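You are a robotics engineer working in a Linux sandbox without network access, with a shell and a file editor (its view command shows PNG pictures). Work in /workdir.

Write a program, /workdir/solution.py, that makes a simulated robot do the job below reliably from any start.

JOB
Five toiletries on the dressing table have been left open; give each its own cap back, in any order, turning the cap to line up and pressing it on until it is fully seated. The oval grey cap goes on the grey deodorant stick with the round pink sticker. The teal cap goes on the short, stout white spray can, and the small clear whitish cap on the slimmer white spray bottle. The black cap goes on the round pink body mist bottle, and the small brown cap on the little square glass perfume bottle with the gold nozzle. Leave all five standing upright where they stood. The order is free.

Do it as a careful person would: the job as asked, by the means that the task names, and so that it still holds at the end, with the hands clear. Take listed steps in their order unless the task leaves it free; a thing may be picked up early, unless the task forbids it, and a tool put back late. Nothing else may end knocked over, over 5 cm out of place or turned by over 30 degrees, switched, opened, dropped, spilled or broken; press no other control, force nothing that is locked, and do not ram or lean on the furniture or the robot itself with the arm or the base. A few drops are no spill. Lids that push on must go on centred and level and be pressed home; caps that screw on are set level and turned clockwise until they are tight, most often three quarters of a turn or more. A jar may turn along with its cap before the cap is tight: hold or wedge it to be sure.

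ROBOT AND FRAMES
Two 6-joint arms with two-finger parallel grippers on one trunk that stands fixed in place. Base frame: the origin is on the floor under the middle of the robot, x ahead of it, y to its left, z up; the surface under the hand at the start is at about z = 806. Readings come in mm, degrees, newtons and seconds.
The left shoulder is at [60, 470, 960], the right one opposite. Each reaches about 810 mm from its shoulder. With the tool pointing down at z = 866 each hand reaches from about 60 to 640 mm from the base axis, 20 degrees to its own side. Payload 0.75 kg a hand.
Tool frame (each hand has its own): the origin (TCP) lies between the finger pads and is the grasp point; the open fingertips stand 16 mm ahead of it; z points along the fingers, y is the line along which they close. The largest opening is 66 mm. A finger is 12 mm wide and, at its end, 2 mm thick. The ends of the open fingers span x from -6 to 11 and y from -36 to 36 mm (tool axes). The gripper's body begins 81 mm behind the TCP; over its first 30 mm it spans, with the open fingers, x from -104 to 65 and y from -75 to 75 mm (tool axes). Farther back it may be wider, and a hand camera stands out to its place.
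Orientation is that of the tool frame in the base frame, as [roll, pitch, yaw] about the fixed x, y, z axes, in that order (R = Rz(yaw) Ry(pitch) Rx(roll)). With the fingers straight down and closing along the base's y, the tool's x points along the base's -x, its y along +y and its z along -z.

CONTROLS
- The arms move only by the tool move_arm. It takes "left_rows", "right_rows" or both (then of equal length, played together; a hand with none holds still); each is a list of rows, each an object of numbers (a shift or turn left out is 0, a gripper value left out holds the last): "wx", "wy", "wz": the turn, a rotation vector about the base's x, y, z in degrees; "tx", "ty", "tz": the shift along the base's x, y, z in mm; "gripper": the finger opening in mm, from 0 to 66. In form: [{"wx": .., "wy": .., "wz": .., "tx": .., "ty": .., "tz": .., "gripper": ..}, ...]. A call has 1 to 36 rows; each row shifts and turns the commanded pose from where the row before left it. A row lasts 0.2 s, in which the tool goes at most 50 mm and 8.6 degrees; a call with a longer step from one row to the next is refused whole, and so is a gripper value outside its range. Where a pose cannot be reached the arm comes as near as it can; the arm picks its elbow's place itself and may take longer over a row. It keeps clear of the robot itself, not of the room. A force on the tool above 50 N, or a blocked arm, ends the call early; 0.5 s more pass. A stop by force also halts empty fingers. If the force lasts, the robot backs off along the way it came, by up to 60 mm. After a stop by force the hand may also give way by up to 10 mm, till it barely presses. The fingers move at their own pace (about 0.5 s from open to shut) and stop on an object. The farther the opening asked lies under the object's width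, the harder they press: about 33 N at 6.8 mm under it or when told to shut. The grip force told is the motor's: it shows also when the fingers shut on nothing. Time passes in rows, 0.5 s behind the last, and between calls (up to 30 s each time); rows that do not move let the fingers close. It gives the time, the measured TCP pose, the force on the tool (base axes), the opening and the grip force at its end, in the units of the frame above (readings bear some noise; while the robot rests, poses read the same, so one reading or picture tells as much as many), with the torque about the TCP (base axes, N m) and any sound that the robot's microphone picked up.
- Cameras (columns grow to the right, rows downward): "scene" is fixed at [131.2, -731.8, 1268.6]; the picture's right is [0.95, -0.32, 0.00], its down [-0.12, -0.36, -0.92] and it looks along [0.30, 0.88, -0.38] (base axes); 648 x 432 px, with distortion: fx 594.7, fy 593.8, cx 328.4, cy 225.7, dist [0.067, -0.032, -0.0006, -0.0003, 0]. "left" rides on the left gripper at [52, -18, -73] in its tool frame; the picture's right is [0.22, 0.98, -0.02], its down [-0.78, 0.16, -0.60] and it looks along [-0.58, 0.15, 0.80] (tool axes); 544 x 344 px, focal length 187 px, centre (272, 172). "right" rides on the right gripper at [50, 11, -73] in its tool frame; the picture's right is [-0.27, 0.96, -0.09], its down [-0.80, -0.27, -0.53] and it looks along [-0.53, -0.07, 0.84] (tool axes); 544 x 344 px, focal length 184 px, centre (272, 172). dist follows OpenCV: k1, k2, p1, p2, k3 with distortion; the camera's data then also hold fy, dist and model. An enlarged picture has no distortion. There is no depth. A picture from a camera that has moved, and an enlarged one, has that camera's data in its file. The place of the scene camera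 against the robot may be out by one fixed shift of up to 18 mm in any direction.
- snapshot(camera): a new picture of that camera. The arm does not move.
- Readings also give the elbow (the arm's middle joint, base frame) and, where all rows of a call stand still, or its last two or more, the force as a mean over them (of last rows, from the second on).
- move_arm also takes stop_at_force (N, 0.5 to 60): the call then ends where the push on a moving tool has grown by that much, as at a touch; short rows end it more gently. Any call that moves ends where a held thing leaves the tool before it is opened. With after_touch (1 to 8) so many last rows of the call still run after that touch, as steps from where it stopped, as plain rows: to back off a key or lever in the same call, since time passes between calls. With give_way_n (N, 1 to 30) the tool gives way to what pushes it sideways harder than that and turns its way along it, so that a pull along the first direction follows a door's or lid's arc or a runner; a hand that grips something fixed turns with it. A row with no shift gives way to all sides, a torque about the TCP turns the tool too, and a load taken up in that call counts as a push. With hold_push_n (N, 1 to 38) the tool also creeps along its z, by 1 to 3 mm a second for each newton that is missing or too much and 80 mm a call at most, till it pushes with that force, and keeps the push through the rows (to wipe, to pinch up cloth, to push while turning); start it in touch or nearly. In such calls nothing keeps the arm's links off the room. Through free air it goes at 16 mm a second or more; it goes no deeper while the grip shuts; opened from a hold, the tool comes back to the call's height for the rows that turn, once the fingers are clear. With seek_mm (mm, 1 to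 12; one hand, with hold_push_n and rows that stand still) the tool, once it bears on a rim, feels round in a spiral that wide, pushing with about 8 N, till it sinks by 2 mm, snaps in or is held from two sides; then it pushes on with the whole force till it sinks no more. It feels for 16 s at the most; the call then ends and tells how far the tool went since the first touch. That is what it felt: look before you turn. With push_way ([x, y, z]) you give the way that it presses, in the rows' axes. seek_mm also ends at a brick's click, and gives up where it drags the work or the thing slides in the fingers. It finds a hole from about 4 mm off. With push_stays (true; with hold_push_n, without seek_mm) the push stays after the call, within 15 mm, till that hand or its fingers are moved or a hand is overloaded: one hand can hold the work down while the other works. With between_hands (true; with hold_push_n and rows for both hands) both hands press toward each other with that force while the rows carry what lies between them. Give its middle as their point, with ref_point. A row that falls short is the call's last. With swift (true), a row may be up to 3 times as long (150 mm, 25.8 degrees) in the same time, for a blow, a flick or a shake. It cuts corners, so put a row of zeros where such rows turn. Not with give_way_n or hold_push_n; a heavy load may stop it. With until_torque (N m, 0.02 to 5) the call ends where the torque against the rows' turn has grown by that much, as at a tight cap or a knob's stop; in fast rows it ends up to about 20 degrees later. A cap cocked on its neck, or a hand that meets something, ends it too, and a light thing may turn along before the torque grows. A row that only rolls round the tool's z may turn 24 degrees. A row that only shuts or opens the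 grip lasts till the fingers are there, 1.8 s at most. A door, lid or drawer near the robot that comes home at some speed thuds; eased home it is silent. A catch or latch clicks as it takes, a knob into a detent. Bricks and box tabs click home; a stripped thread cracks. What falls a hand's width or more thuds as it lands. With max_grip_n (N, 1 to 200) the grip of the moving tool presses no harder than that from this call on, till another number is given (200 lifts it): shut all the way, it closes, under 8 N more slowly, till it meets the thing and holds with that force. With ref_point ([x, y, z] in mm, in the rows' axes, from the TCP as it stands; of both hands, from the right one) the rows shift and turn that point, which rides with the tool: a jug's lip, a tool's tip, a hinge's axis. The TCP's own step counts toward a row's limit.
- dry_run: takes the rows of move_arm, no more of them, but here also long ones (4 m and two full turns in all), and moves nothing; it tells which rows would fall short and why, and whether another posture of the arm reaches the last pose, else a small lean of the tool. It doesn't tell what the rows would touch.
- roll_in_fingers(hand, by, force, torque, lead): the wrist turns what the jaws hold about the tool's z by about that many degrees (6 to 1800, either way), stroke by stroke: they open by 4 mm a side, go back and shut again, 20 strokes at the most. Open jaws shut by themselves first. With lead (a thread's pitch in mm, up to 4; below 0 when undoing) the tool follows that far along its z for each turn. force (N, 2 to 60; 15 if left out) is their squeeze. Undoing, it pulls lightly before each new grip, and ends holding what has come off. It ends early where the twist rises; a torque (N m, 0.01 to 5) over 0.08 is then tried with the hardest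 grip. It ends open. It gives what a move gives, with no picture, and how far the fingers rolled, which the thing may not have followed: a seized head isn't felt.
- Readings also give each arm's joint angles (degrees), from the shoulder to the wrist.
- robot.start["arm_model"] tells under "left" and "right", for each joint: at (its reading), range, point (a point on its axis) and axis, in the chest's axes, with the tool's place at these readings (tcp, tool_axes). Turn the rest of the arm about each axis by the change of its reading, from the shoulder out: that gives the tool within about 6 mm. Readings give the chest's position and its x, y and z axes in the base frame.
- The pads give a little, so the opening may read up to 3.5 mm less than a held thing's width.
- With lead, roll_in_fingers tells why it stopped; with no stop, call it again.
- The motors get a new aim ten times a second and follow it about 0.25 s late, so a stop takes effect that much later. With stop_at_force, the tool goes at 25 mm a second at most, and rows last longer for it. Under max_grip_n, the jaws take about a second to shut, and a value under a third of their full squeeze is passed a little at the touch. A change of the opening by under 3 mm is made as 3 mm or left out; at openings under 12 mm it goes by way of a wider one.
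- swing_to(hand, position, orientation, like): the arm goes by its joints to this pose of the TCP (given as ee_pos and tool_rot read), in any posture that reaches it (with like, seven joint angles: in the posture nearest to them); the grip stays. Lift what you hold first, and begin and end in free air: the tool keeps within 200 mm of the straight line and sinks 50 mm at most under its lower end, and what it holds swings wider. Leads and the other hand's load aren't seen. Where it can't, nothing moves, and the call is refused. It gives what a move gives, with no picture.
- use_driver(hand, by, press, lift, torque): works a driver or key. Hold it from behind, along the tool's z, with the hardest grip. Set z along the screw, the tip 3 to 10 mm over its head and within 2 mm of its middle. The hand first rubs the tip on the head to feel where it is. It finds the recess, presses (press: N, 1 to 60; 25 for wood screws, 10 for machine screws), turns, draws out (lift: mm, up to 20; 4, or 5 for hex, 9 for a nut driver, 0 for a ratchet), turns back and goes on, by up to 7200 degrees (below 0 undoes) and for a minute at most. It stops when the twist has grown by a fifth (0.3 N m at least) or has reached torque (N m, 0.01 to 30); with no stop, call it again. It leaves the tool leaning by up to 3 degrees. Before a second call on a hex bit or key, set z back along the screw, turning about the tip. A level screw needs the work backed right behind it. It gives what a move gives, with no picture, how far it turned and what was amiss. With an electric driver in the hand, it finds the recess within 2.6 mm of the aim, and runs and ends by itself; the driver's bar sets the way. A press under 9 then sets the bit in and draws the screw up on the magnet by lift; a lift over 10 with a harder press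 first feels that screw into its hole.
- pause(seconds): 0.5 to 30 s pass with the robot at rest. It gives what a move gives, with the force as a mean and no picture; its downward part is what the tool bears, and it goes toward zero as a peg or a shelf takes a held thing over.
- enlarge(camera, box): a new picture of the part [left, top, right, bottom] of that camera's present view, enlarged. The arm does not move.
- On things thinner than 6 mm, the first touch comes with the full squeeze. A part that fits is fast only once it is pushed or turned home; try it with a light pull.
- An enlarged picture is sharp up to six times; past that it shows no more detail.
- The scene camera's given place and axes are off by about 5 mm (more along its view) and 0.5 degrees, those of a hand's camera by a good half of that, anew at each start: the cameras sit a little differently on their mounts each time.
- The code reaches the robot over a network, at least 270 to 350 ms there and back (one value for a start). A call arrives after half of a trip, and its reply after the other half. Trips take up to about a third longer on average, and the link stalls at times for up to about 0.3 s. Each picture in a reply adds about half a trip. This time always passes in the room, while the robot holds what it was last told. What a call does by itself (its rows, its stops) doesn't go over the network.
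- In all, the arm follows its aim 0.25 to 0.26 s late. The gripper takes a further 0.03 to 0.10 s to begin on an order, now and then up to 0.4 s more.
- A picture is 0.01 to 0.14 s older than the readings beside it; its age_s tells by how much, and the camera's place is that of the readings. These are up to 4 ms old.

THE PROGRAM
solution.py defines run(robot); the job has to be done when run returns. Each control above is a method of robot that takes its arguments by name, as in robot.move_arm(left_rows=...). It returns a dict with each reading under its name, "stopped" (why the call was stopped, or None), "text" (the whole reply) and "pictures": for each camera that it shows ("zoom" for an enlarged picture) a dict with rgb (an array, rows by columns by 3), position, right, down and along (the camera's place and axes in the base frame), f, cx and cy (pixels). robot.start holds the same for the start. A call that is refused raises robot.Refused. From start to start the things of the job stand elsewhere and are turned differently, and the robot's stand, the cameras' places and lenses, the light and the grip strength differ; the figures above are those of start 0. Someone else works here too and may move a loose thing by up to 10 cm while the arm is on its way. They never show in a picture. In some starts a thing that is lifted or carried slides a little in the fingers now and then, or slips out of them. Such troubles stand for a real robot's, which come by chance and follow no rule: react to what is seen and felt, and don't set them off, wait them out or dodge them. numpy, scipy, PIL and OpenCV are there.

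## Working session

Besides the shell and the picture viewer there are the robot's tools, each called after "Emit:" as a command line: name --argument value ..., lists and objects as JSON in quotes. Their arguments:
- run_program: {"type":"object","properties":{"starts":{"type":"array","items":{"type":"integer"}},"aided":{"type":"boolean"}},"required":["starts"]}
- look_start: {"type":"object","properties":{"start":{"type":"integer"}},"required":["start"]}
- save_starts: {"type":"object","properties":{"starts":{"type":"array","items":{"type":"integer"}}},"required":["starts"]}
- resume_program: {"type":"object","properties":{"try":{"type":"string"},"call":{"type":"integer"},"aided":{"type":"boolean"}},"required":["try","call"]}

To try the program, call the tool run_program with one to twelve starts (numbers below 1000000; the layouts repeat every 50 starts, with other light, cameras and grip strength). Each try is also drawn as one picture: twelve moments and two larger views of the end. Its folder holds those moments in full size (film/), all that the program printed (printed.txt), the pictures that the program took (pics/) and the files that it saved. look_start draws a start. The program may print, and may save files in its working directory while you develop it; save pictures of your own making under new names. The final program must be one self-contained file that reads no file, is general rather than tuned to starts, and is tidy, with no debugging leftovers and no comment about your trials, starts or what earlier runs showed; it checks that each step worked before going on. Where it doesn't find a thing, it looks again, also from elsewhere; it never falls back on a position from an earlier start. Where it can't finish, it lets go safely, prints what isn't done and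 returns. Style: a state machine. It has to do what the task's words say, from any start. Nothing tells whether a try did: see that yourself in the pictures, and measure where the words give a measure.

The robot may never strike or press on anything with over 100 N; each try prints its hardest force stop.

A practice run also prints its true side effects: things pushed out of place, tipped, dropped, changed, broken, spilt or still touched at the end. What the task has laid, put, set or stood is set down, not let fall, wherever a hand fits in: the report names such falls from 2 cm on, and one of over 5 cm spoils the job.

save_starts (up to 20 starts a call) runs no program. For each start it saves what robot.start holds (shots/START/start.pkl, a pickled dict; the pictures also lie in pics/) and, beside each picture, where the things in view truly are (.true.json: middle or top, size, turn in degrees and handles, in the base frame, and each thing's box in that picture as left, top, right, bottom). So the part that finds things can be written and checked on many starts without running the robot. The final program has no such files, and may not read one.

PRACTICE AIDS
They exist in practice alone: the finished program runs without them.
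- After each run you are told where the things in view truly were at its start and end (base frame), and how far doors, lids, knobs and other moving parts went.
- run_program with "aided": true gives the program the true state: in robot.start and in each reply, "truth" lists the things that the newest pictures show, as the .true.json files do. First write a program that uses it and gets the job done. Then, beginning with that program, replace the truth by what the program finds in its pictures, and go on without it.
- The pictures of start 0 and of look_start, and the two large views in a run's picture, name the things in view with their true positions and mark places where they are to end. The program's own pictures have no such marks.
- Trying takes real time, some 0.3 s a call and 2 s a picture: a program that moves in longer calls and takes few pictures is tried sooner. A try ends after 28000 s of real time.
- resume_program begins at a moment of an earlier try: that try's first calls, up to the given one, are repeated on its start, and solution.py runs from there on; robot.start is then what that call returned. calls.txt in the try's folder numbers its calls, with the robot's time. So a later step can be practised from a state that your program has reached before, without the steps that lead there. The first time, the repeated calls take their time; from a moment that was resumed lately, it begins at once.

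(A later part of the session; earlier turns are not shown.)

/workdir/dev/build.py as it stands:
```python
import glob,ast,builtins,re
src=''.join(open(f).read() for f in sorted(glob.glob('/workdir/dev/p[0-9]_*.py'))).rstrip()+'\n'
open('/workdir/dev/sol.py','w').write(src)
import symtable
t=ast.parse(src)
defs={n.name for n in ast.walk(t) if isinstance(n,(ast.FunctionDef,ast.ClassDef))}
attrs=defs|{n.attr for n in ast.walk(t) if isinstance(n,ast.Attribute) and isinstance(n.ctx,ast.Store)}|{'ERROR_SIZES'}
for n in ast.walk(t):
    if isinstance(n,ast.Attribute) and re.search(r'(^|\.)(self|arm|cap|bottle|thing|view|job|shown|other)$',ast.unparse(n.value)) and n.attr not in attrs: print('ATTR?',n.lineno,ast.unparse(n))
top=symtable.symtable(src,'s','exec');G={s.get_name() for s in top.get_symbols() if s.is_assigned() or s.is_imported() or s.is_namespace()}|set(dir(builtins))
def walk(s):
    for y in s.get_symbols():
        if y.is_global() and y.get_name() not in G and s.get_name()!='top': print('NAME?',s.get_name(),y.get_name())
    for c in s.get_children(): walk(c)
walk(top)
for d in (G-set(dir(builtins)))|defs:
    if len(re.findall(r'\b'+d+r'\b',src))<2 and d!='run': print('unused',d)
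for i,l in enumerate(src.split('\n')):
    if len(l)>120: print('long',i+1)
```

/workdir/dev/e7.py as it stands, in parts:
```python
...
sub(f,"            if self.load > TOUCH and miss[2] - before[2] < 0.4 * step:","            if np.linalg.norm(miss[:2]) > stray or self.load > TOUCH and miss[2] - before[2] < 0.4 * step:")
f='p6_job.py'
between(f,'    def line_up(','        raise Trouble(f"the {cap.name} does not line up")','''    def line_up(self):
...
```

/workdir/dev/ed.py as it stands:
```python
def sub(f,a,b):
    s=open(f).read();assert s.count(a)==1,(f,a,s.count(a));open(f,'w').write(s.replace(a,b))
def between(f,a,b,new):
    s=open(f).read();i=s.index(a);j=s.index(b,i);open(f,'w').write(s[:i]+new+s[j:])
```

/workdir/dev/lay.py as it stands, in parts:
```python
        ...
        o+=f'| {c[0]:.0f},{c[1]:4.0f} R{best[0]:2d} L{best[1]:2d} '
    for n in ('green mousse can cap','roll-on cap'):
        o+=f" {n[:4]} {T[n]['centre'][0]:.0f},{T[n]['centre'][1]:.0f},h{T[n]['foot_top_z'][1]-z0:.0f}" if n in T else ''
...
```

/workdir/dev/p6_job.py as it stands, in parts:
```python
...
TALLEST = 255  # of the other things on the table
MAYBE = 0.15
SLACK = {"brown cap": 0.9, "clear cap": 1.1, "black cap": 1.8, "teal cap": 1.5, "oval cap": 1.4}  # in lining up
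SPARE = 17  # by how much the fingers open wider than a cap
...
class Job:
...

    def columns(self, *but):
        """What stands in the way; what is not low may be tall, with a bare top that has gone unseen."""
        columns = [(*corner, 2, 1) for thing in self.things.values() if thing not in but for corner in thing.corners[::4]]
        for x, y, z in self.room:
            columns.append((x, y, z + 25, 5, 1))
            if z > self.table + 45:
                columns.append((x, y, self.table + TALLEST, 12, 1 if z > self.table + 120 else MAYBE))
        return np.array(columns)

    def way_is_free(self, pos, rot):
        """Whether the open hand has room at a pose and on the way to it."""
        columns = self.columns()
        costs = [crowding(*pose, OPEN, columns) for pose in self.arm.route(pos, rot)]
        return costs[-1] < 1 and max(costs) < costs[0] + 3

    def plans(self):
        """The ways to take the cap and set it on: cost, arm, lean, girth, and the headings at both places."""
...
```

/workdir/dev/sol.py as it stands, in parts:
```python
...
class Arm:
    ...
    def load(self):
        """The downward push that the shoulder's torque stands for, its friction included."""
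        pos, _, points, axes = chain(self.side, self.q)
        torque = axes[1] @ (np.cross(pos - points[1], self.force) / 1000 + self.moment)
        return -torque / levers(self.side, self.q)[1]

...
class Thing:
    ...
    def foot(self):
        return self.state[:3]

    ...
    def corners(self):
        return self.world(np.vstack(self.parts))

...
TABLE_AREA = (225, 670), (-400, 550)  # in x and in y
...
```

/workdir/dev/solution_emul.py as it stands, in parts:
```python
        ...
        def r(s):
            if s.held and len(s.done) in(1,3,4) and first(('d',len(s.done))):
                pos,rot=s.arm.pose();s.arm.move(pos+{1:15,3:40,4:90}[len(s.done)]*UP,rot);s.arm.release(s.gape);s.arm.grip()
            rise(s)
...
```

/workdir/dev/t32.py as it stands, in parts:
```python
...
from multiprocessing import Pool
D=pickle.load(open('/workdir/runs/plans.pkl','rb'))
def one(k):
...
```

View /workdir/dev/m.png

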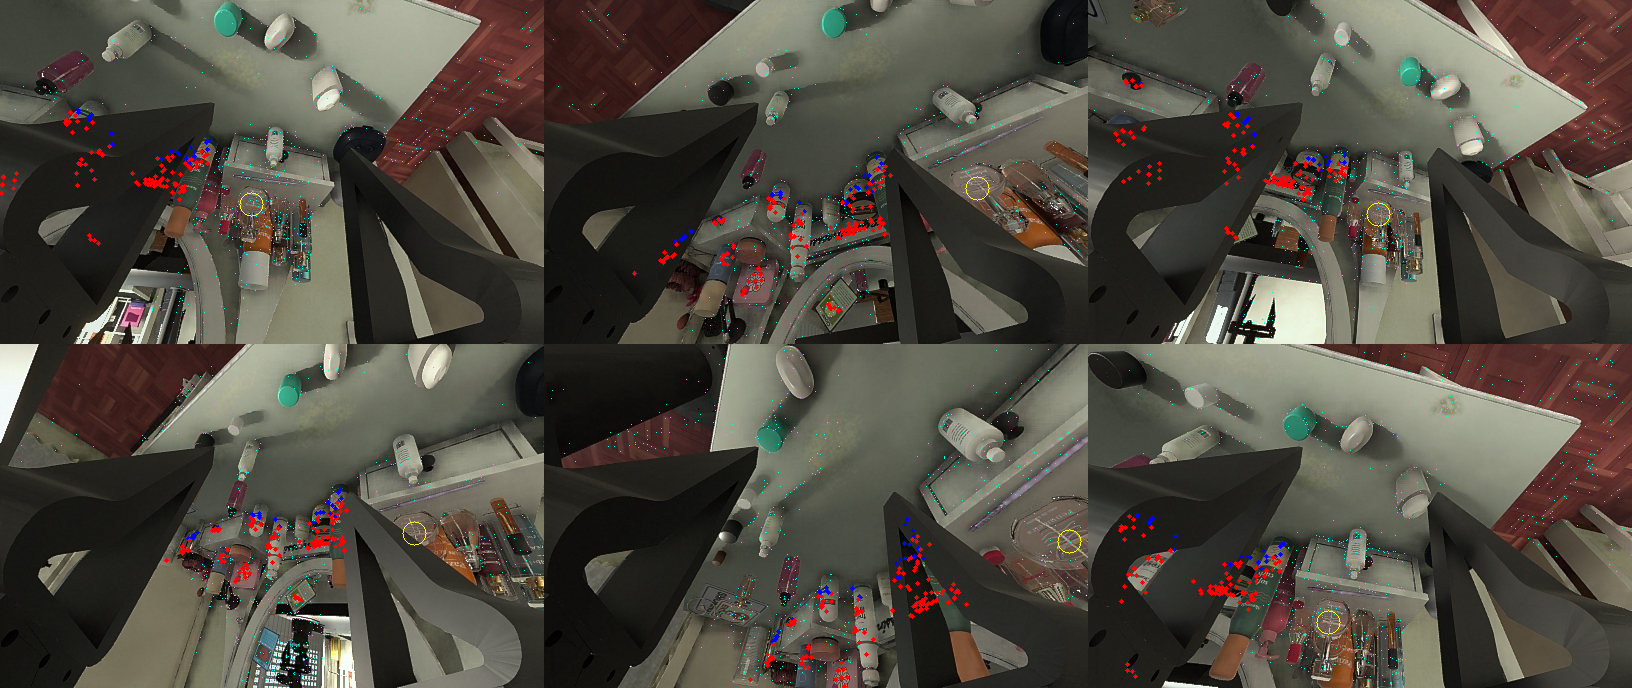

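```bash
cd /workdir/dev; python3 - <<'E'
from off import *
D=pickle.load(open('/workdir/runs/plans.pkl','rb'));A=[]
for k,(start,T,st) in D.items():
    R,z=st['room'],st['table'];A.append([T[n]['centre'][0]-np.median(R[:,0]) for n in('round perfume bottle cap','green mousse can cap','setting spray cap')]+[max(s[0] for s in st['things'].values())-np.median(R[:,0])])
print(np.percentile(A,[0,10,50,90,100],axis=0).T)
from ed import *
f='p6_job.py'
between(f,'    def columns(self','    def way_is_free','''    def columns(self, *but):
        """What stands in the way, as upright columns.

        Glass and bare tops go unseen, so whatever is not low may be tall, and so may all the row at the back.
        """
        top, others = self.table + TALLEST, [thing for thing in self.things.values() if thing not in but]
        back = max([np.median(self.room[:, 0]) - 10] + [thing.foot[0] + 60 for thing in but])
        columns = [(*corner, 2, 1) for thing in others for corner in thing.corners[::4]]
        columns += [(back, y, top, 12, MAYBE) for y in range(*TABLE_AREA[1], 20)]
        for x, y, z in self.room:
            columns.append((x, y, z + 25, 5, 1))
            if z > self.table + 45:
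                columns.append((x, y, top, 12, 1 if z > self.table + 120 else MAYBE))
        return np.array(columns)

''')
sub(f,"MAYBE = 0.15\n","MAYBE = 0.05  # the weight of an obstacle that is only supposed\n")
E
python3 build.py; python3 t32.py sol;python3 t32.py sol MAYBE=0.025
```

```text
[[ -72.5   -37.14    3.32   26.31   44.5 ]
 [ -66.5   -34.94   -0.7    14.74   28.5 ]
 [ -57.48  -34.66   -3.66   21.82   28.06]
 [-224.22 -127.05  -94.99  -66.52   64.1 ]]
lean [5, 5, 5, 15, 40, 45]; |sway| [0, 0, 0, 0, 45, 123]; capC [114, 125, 140, 166, 203, 254]; capOwn [15, 20, 25, 31, 58, 140]; botC [17, 30, 38, 82, 150, 207]; botOwn [13, 20, 29, 70, 130, 293]; q5cap [19, 23, 31, 36, 51, 71]; q5bot [22, 30, 32, 48, 61, 72]; q3 [50, 54, 60, 90, 119, 145]; endwise 14 238
023_start6 oval cap 5 -123 163 34 72 47 38 71 76 0 | 024_start1026 oval cap 25 -78 141 40 56 131 29 55 99 0 | 026_start1026 oval cap 25 -78 141 40 55 131 29 55 99 0 | 
lean [5, 5, 5, 15, 35, 45]; |sway| [0, 0, 0, 0, 45, 78]; capC [114, 126, 138, 164, 199, 253]; capOwn [15, 20, 25, 31, 58, 140]; botC [-3, 18, 36, 78, 150, 207]; botOwn [13, 20, 31, 72, 130, 293]; q5cap [19, 26, 32, 36, 50, 71]; q5bot [22, 30, 33, 48, 62, 82]; q3 [48, 51, 58, 88, 119, 145]; endwise 10 238
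021_start5 oval cap 10 -55 191 45 -3 68 32 79 48 0 | 024_start1026 oval cap 5 -78 142 56 56 117 31 54 96 0 | 024_start1032 oval cap 15 77 200 58 39 67 29 82 48 0 | 026_start1026 oval cap 5 -78 142 56 57 117 31 54 96 0 | 027_start7005 oval cap 10 -56 191 44 -3 68 32 80 48 0 | 
```

```bash
cd /workdir; sed -i 's/^MAYBE = 0.05 /MAYBE = 0.07 /' dev/p6_job.py; cd dev; python3 build.py; python3 t32.py sol; cd ..; cat > solution.py <<'E'
def run(robot):
    def show(k,r): print(k,r['left_ee_pos'],r['left_force'],r['left_grip_width'],r['left_grip_force'],r.get('heard'),[(t['centre'],t['tilt']) for t in r['truth'] if t['name'] in('dry shampoo can','dry shampoo can cap')])
    show('s',robot.start)
    show('open',robot.move_arm(left_rows=[{'tz':0.02,'gripper':47.28}]*4))
E
```

```text
lean [5, 5, 5, 15, 40, 45]; |sway| [0, 0, 0, 1, 45, 123]; capC [114, 126, 140, 168, 205, 254]; capOwn [15, 20, 25, 31, 60, 140]; botC [17, 31, 39, 83, 150, 207]; botOwn [13, 20, 29, 70, 130, 293]; q5cap [19, 23, 31, 36, 52, 71]; q5bot [22, 29, 32, 47, 61, 72]; q3 [50, 54, 60, 90, 119, 145]; endwise 15 238
023_start6 oval cap 5 -123 163 34 72 47 38 71 76 0 | 024_start1026 oval cap 25 -78 141 40 56 131 29 55 99 0 | 026_start1026 oval cap 25 -78 141 40 55 131 29 55 99 0 | 
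```

Emit:
resume_program --try "027_start14" --call 464 --aided true

```text
start 14: the program ran to its end; ended at 900 s after 1 calls; force stops 0; side effects: the hand isn't clear of dry shampoo; picture: runs/028_start14/film.png
truly, at the start (base frame, mm): deodorant stick middle [496.0, 194.0, 747.0], turned -67.0 degrees; dry shampoo can middle [451.0, 8.0, 743.0], turned -108.0 degrees; small face mist middle [491.0, -67.0, 745.0], turned -113.0 degrees; pink body mist middle [520.0, -131.0, 747.0], turned -138.0 degrees; square perfume bottle middle [404.0, -187.0, 736.0], turned -137.0 degrees; square perfume bottle spray button middle [404.0, -187.0, 776.0], slid to -0.0 (shut 0.0, open 4.0); setting spray cap middle [601.0, -285.0, 912.0], turned -87.0 degrees; pink body mist spray button middle [520.0, -131.0, 798.0], slid to -0.0 (shut 0.0, open 4.0); setting spray middle [601.0, -285.0, 850.0], turned -87.0 degrees; small face mist spray button middle [491.0, -67.0, 794.0], slid to -0.0 (shut 0.0, open 4.0); mascara cap middle [532.0, -371.0, 777.0], turned -144.0 degrees; powder jar lid middle [619.0, -222.0, 820.0], turned -57.0 degrees; square perfume bottle cap middle [353.0, -150.0, 716.0], turned -128.0 degrees; powder jar middle [619.0, -222.0, 808.0], turned -57.0 degrees; curler handle middle [587.0, -342.0, 803.0], turned to -0.0 degrees (shut 0.0, open 15.0); eyelash curler middle [597.0, -353.0, 815.0], turned -131.0 degrees
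truly, at the end (base frame, mm): deodorant stick middle [496.0, 194.0, 747.0], turned -68.0 degrees; dry shampoo can middle [454.0, 8.0, 743.0], turned -108.0 degrees; small face mist middle [491.0, -67.0, 745.0], turned -113.0 degrees; pink body mist middle [522.0, -129.0, 747.0], turned -138.0 degrees; square perfume bottle middle [404.0, -187.0, 736.0], turned -137.0 degrees; dry shampoo can spray button middle [454.0, 8.0, 792.0], slid to -0.0 (shut 0.0, open 4.0); small face mist cap middle [491.0, -66.0, 793.0], turned -93.0 degrees; dry shampoo can cap middle [431.0, -27.0, 718.0], turned -93.0 degrees; pink body mist cap middle [522.0, -129.0, 799.0], turned -56.0 degrees; deodorant stick cap middle [496.0, 194.0, 786.0], turned -67.0 degrees; roll-on cap middle [588.0, -134.0, 778.0], turned -130.0 degrees; green mousse can middle [635.0, 86.0, 797.0], turned -68.0 degrees; square perfume bottle spray button middle [404.0, -187.0, 776.0], slid to -0.0 (shut 0.0, open 4.0); white deodorant can middle [630.0, -89.0, 781.0], turned -137.0 degrees; square perfume bottle cap middle [353.0, -150.0, 716.0], turned -128.0 degrees; roll-on deodorant middle [588.0, -134.0, 745.0], turned -130.0 degrees
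truly, parts that move: square perfume bottle spray button slides from 0 (shut) to 4 (open) mm: -0 at the start, -0 to -0 on the way, -0 at the end; pink body mist spray button slides from 0 (shut) to 4 (open) mm: -0 at the start, -0 to -0 on the way, -0 at the end; small face mist spray button slides from 0 (shut) to 4 (open) mm: -0 at the start, -0 to -0 on the way, -0 at the end; curler handle turns from 0 (shut) to 15 (open) degrees: -0 at the start, -0 to -0 on the way, -0 at the end; drop-shaped perfume bottle spray button slides from 0 (shut) to 4 (open) mm: -0 at the start, -0 to -0 on the way, -0 at the end; dry shampoo can spray button slides from 0 (shut) to 4 (open) mm: -0 at the start, -0 to -0 on the way, -0 at the end; speaker play button slides from 0 (shut) to 1 (open) mm: -0 at the start, -0 to -0 on the way, -0 at the end; speaker power button slides from 0 (shut) to 1 (open) mm: -0 at the start, -0 to -0 on the way, -0 at the end
s [453.5, 9.5, 800.9] [8.7, -8.8, 7.8] 30.6 6.6 None [([451.0, 8.0, 743.0], 0), ([451.0, 8.0, 794.0], 2)]
open [453.6, 9.4, 800.7] [4.1, -5.2, 1.2] 47.6 0.0 None [([454.0, 8.0, 743.0], 0), ([431.0, -27.0, 718.0], 88)]
```

```bash
cd /workdir; ls dev; wc -l dev/p*.py dev/sol.py; cat solution.py
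```

```text
__pycache__
b.sh
brief.py
build.py
chain.py
clr.py
e1.py
e2.py
e3.py
e4.py
e5.py
e6.py
e7.py
ed.py
fit0.py
fs.py
jt.py
kin.py
lay.py
m.png
m_bla.png
m_bro.png
m_cle.png
m_left.png
m_ova.png
m_right.png
m_scene.png
m_tea.png
mkplans.py
mont.py
mv.py
nud.py
o1.txt
o2.txt
off.py
p1_arm.py
p2_view.py
p3_things.py
p4_find.py
p5_plan.py
p6_job.py
pass.pkl
rec.py
refine.py
rel.py
sc.py
seg.sh
sfm0.py
show.py
show2.py
simple.py
smoke.py
sol.py
sol_021.py
sol_023.py
sol_024.py
sol_025.py
sol_027.py
solution_emul.py
solution_wrap.py
stiff.py
stiff2.py
stiff3.py
stiff4.py
summ.py
t1.py
t10.py
t11.py
t12.py
t13.py
t14.py
t15.py
t16.py
t17.py
t18.py
t19.py
t2.py
t20.py
t21.py
t22.py
t23.py
t24.py
t25.py
t26.py
t27.py
t28.py
t29.py
t3.py
t30.py
t31.py
t32.py
t33.py
t4.py
t5.py
t6.py
t7.py
t8.py
t9.py
tr.py
tru.py
truth11.pkl
truth2.pkl
truth20.pkl
truth25.pkl
truth4.pkl
truth9.pkl
tt.py
v1.py
v2.py
v3.py
wrap.py
xp.py
yaw.py
   282 dev/p1_arm.py
   221 dev/p2_view.py
   183 dev/p3_things.py
   109 dev/p4_find.py
    64 dev/p5_plan.py
   435 dev/p6_job.py
  1294 dev/sol.py
  2588 total
def run(robot):
    def show(k,r): print(k,r['left_ee_pos'],r['left_force'],r['left_grip_width'],r['left_grip_force'],r.get('heard'),[(t['centre'],t['tilt']) for t in r['truth'] if t['name'] in('dry shampoo can','dry shampoo can cap')])
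    show('s',robot.start)
    show('open',robot.move_arm(left_rows=[{'tz':0.02,'gripper':47.28}]*4))
```

```bash
cd /workdir/dev; cat p1_arm.py
```

```text
from collections import Counter
from functools import cached_property
from itertools import product

import cv2
import numpy as np
from scipy.optimize import least_squares
from scipy.sparse import coo_matrix
from scipy.sparse.csgraph import connected_components
from scipy.spatial import ConvexHull
from scipy.spatial.transform import Rotation

UP = np.array([0.0, 0.0, 1.0])


class Trouble(Exception):
    """A step did not work out."""


# ---------------------------------------------------------------- kinematics

SHOULDER = {"left": np.array([60.0, 470.0, 960.0]), "right": np.array([60.0, -470.0, 960.0])}
UPPER_ARM = np.array([59.55, 0.0, 300.0])
FOREARM = 300.0
HAND = 199.7
JOINT_LOW = np.radians([-120, -60, 27, -120, 10, -165])
JOINT_HIGH = np.radians([120, 67, 160, 120, 121, 165])
FRICTION_LAG = np.radians([0.08, 0.95, 0.38, 0.10, 0.06, 0.10])
STIFFNESS = np.array([300.0, 220.0, 380.0, 200.0, 200.0, 100.0])  # N m a radian
NIMBLE = np.array([1.0, 0.0, 0.0, 1.0, 1.0, 0.0])  # joints with little friction, for fine corrections
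OPEN = 66.0
GRIP_FORCE = 6  # newtons; the caps are thin and give in a hard grip
BRUSH, TOUCH = 7.8, 8.5  # loads in newtons that tell of a likely and a sure touch; friction alone gives less


def turn(axis, angle):
    """Rotation matrix about the x, y or z axis (0, 1, 2); radians."""
    c, s = np.cos(angle), np.sin(angle)
    i, j = (axis + 1) % 3, (axis + 2) % 3
    rot = np.eye(3)
    rot[i, i], rot[i, j], rot[j, i], rot[j, j] = c, -s, s, c
    return rot


def from_rotvec(vec):
    return cv2.Rodrigues(np.asarray(vec, float))[0]


def to_rotvec(rot):
    return Rotation.from_matrix(rot).as_rotvec()


def unit(vec):
    return vec / (np.linalg.norm(vec, axis=-1, keepdims=True) + 1e-12)


def eased(rows):
    """Shares of a way, row by row, for a move that starts and ends softly."""
    return (1 - np.cos(np.linspace(0, np.pi, int(rows) + 3)[1:])) / 2


def attitude(heading, lean):
    """Tool axes for fingers that lean from straight down toward a heading; degrees."""
    return turn(2, np.radians(heading)) @ turn(1, np.radians(180 - lean))


def chain(side, q):
    """The tool's place and axes, and a point on and the direction of each joint's axis."""
    upper = turn(2, q[0]) @ turn(1, q[1])
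    fore = upper @ turn(1, q[2])
    rolled = fore @ turn(2, q[3])
    rot = rolled @ turn(1, q[4]) @ turn(2, q[5])
    elbow = SHOULDER[side] + upper @ UPPER_ARM
    wrist = elbow + FOREARM * fore[:, 2]
    points = np.array([SHOULDER[side], SHOULDER[side], elbow, wrist, wrist, wrist])
    axes = np.array([UP, upper[:, 1], upper[:, 1], fore[:, 2], rolled[:, 1], rot[:, 2]])
    return wrist + HAND * rot[:, 2], rot, points, axes


def forward(side, q):
    return chain(side, q)[:2]


def inverse(side, pos, rot):
    """Joint angles, elbow up, for a tool pose; a pose too far off gives a straight elbow."""
    wrist = pos - HAND * rot[:, 2] - SHOULDER[side]
    upper, kink = np.linalg.norm(UPPER_ARM), np.arctan2(UPPER_ARM[0], UPPER_ARM[2])
    waist = np.arctan2(wrist[1], wrist[0])
    bend = np.arccos(np.clip((wrist @ wrist - upper**2 - FOREARM**2) / (2 * upper * FOREARM), -1, 1))
    lift = np.arctan2(np.hypot(*wrist[:2]), wrist[2])
    lift -= np.arctan2(FOREARM * np.sin(bend), upper + FOREARM * np.cos(bend))
    hand = (turn(2, waist) @ turn(1, lift + bend)).T @ rot
    return np.array([waist, lift - kink, bend + kink, np.arctan2(hand[1, 2], hand[0, 2]),
                     np.arccos(np.clip(hand[2, 2], -1, 1)), np.arctan2(hand[2, 1], -hand[2, 0])])


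def levers(side, q):
    """Joint torques (N m) with which the tool pushes straight down by one newton."""
    pos, _, points, axes = chain(side, q)
    return -np.cross(axes, pos - points)[:, 2] / 1000


class Arm:
    """One arm: moves the true tool pose along straight lines, allowing for joint friction.

    errors holds what the calibration found: joint offsets (6), sag of four joints under the
    arm's weight (4), and the shift (3) and turn (3) of the camera on its bracket.
    """

    ERROR_SIZES = np.r_[np.radians([1.0, 0.4, 0.4, 2.5, 2.5, 2.5, 0.8, 1.0, 2.0, 2.0]),
                        [3.0] * 3, np.radians([0.35] * 3)]

    def __init__(self, robot, side):
        self.robot, self.side = robot, side
        self.errors = np.zeros(len(self.ERROR_SIZES))
        self.way = np.zeros(6)
        self.trim = np.zeros(6)
        self.sounds = ""
        self.note(robot.start)
        self.aim = self.read_pose
        pos, rot = self.read_pose
        picture = robot.start["pictures"][side]
        self.mount = rot.T @ (picture["position"] - pos), rot.T @ camera_axes(picture)
        self.finder = View(self, picture)

    def note(self, reply):
        side = self.side
        self.read_pose = (np.array(reply[side + "_ee_pos"]),
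                          Rotation.from_euler("xyz", reply[side + "_tool_rot"], degrees=True).as_matrix())
        self.q = inverse(side, *self.read_pose)
        self.force, self.moment = np.array(reply[side + "_force"]), np.array(reply[side + "_moment"])
        self.width = reply[side + "_grip_width"]

    def call(self, control, **arguments):
        reply = getattr(self.robot, control)(**arguments)
        self.sounds += str(reply.get("heard") or "")
        return reply

    @property
    def load(self):
        """The downward push that the shoulder's torque stands for, its friction included."""
        pos, _, points, axes = chain(self.side, self.q)
        torque = axes[1] @ (np.cross(pos - points[1], self.force) / 1000 + self.moment)
        return -torque / levers(self.side, self.q)[1]

    def offsets(self, q):
        return self.errors[:6] + np.r_[0, self.errors[6:10], 0] * levers(self.side, q)

    def pose(self, q=None):
        """The true tool pose at the present, or the given, joint readings."""
        q = self.q if q is None else q
        return forward(self.side, q + self.offsets(q))

    def camera_mount(self):
        return self.mount[0] + self.errors[10:13], from_rotvec(self.errors[13:16]) @ self.mount[1]

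    def joints_for(self, pos, rot):
        q = inverse(self.side, pos, rot)
        return q - self.offsets(q)

    def reaches(self, pos, rot):
        q = self.joints_for(pos, rot)
        return bool(np.all((q > JOINT_LOW) & (q < JOINT_HIGH)))

    def play(self, rows, **options):
        for first in range(0, len(rows), 36):
            reply = self.call("move_arm", **{self.side + "_rows": rows[first:first + 36]}, **options)
            self.note(reply)
            if reply["stopped"]:
                self.aim, self.way = self.read_pose, np.zeros(6)
                raise Trouble(f"the {self.side} arm was stopped: {reply['stopped']}")

    def send(self, aims, grip=None):
        """Play joint aims as rows of move_arm."""
        rows = []
        for q in aims:
            pos, rot = forward(self.side, q)
            step = np.r_[pos - self.aim[0], np.degrees(to_rotvec(rot @ self.aim[1].T))]
            parts = int(max(np.linalg.norm(step[:3]) / 48, np.linalg.norm(step[3:]) / 8.3)) + 1
            row = dict(zip(("tx", "ty", "tz", "wx", "wy", "wz"), (step / parts).tolist()))
            if grip is not None:
                row["gripper"] = float(grip)
            rows += [row] * parts
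            self.aim = pos, rot
        self.play(rows)

    def follow(self, path, grip=None):
        """Go through joint angles, each aim leading by the lag that friction gives its joint."""
        aims, last = [], self.q
        for q in path:
            moves = np.abs(q - last) > np.radians(0.1)
            self.way = np.where(moves, np.sign(q - last), self.way)
            last = np.where(moves, q, last)
            aims.append(q + self.way * FRICTION_LAG)
        self.send(aims + aims[-1:], grip)
        (pos, rot), (read_pos, read_rot) = forward(self.side, path[-1]), self.read_pose
        self.aim = self.aim[0] + read_pos - pos, read_rot @ rot.T @ self.aim[1]
        self.trim = np.zeros(6)

    def move(self, pos, rot, pace=20.0, grip=None):
        """Go along a straight line; pace is mm a row."""
        here, axes = self.pose()
        spin = to_rotvec(rot @ axes.T)
        shares = eased(max(np.linalg.norm(pos - here) / pace, np.linalg.norm(spin) / np.radians(5)))
        self.follow([self.joints_for(here + s * (pos - here), from_rotvec(s * spin) @ axes) for s in shares], grip)

    def route(self, pos, rot):
        here, turns = self.pose()[0], self.joints_for(pos, rot) - self.q
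        shares = eased(max(np.linalg.norm(pos - here) / 25, np.abs(turns).max() / np.radians(5)))
        return [(here + s * (pos - here), self.pose(self.q + s * turns)[1]) for s in shares]

    def travel(self, pos, rot, grip=None):
        """Go a long way along a straight line, turning by the joints, which keeps the wrist from flipping."""
        self.follow([self.joints_for(*pose) for pose in self.route(pos, rot)], grip)

    def nudge(self, shift):
        """A small step with no turn in it, which the arm follows most steadily."""
        self.aim = self.aim[0] + shift, self.aim[1]
        self.play([dict(zip(("tx", "ty", "tz"), (shift / 3).tolist()))] * 3)

    def where(self, point):
        pos, rot = self.pose()
        return pos + rot @ point

    def lower(self, point, place, stray=np.inf, load=np.inf, step=2.0):
        """Bring a point of the tool down to a place in small steps.

        False if it is held up on the way, or passes the limit given for its stray or its load.
        """
        miss = place - self.where(point)
        for _ in range(50):
            if miss[2] > -step * (1.2 if np.linalg.norm(miss[:2]) < 0.5 else 0.3):
                return True
            self.nudge(np.r_[np.clip(0.4 * miss[:2], -0.7, 0.7), np.clip(0.6 * miss[2], -step, -step / 2)])
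            before, miss = miss, place - self.where(point)
            held_up = self.load > TOUCH and miss[2] - before[2] < 0.4 * step
            if held_up or np.linalg.norm(miss[:2]) > stray or self.load > load:
                return False
        raise Trouble(f"the {self.side} hand does not come down")

    def bear_down(self, place, rot, push):
        """Press down on a place with about push newtons, loading each joint so that the tool does not stray."""
        q = self.joints_for(np.r_[place[:2], self.pose()[0][2]], rot)
        self.way[1:3] = 1
        begin = inverse(self.side, *self.aim)
        end = q + self.way * FRICTION_LAG + self.trim + push * levers(self.side, q) / STIFFNESS
        self.send([begin + s * (end - begin) for s in (0.4, 0.8, 1.0)])
        tcp, _, points, axes = chain(self.side, self.q)
        miss = (place - self.pose()[0])[:2]
        self.trim += 0.4 * np.linalg.pinv(np.cross(axes, tcp - points)[:, :2].T * NIMBLE) @ miss

    def relax(self):
        """Take the push off whatever the tool bears on."""
        begin, self.way = inverse(self.side, *self.aim), np.zeros(6)
        self.send([begin + s * (self.q - begin) for s in eased(2)])

    def grip(self):
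        self.play([{"gripper": 0.0}] * 2, max_grip_n=GRIP_FORCE)

    def release(self, width):
        """Open the fingers in rows that all but stand still, as the arm holds its place best in these."""
        self.play([{"tz": 0.02, "gripper": float(width)}] * 4)

    def look(self):
        return View(self, self.call("snapshot", camera=self.side)["pictures"][self.side])

    def in_picture(self, points):
        """Where points lie in the camera's present view, as shares of its width and height."""
        self.finder.q = self.q
        self.finder.place()
        return self.finder.project(points) / self.finder.rgb.shape[1::-1]

    def zoom(self, *things):
        """An enlarged picture of things."""
        full = np.array(self.finder.rgb.shape[1::-1])
        pixels = full * np.clip(self.in_picture(np.vstack([thing.corners for thing in things])), 0, 1)
        size = full * np.clip(np.max((np.ptp(pixels, axis=0) + 24) / full), 1 / 6, 1)
        corner = np.clip((pixels.min(0) + pixels.max(0) - size) / 2, 0, full - size)
        box = np.r_[corner, corner + size].round().astype(int).tolist()
        return View(self, self.call("enlarge", camera=self.side, box=box)["pictures"]["zoom"])
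```

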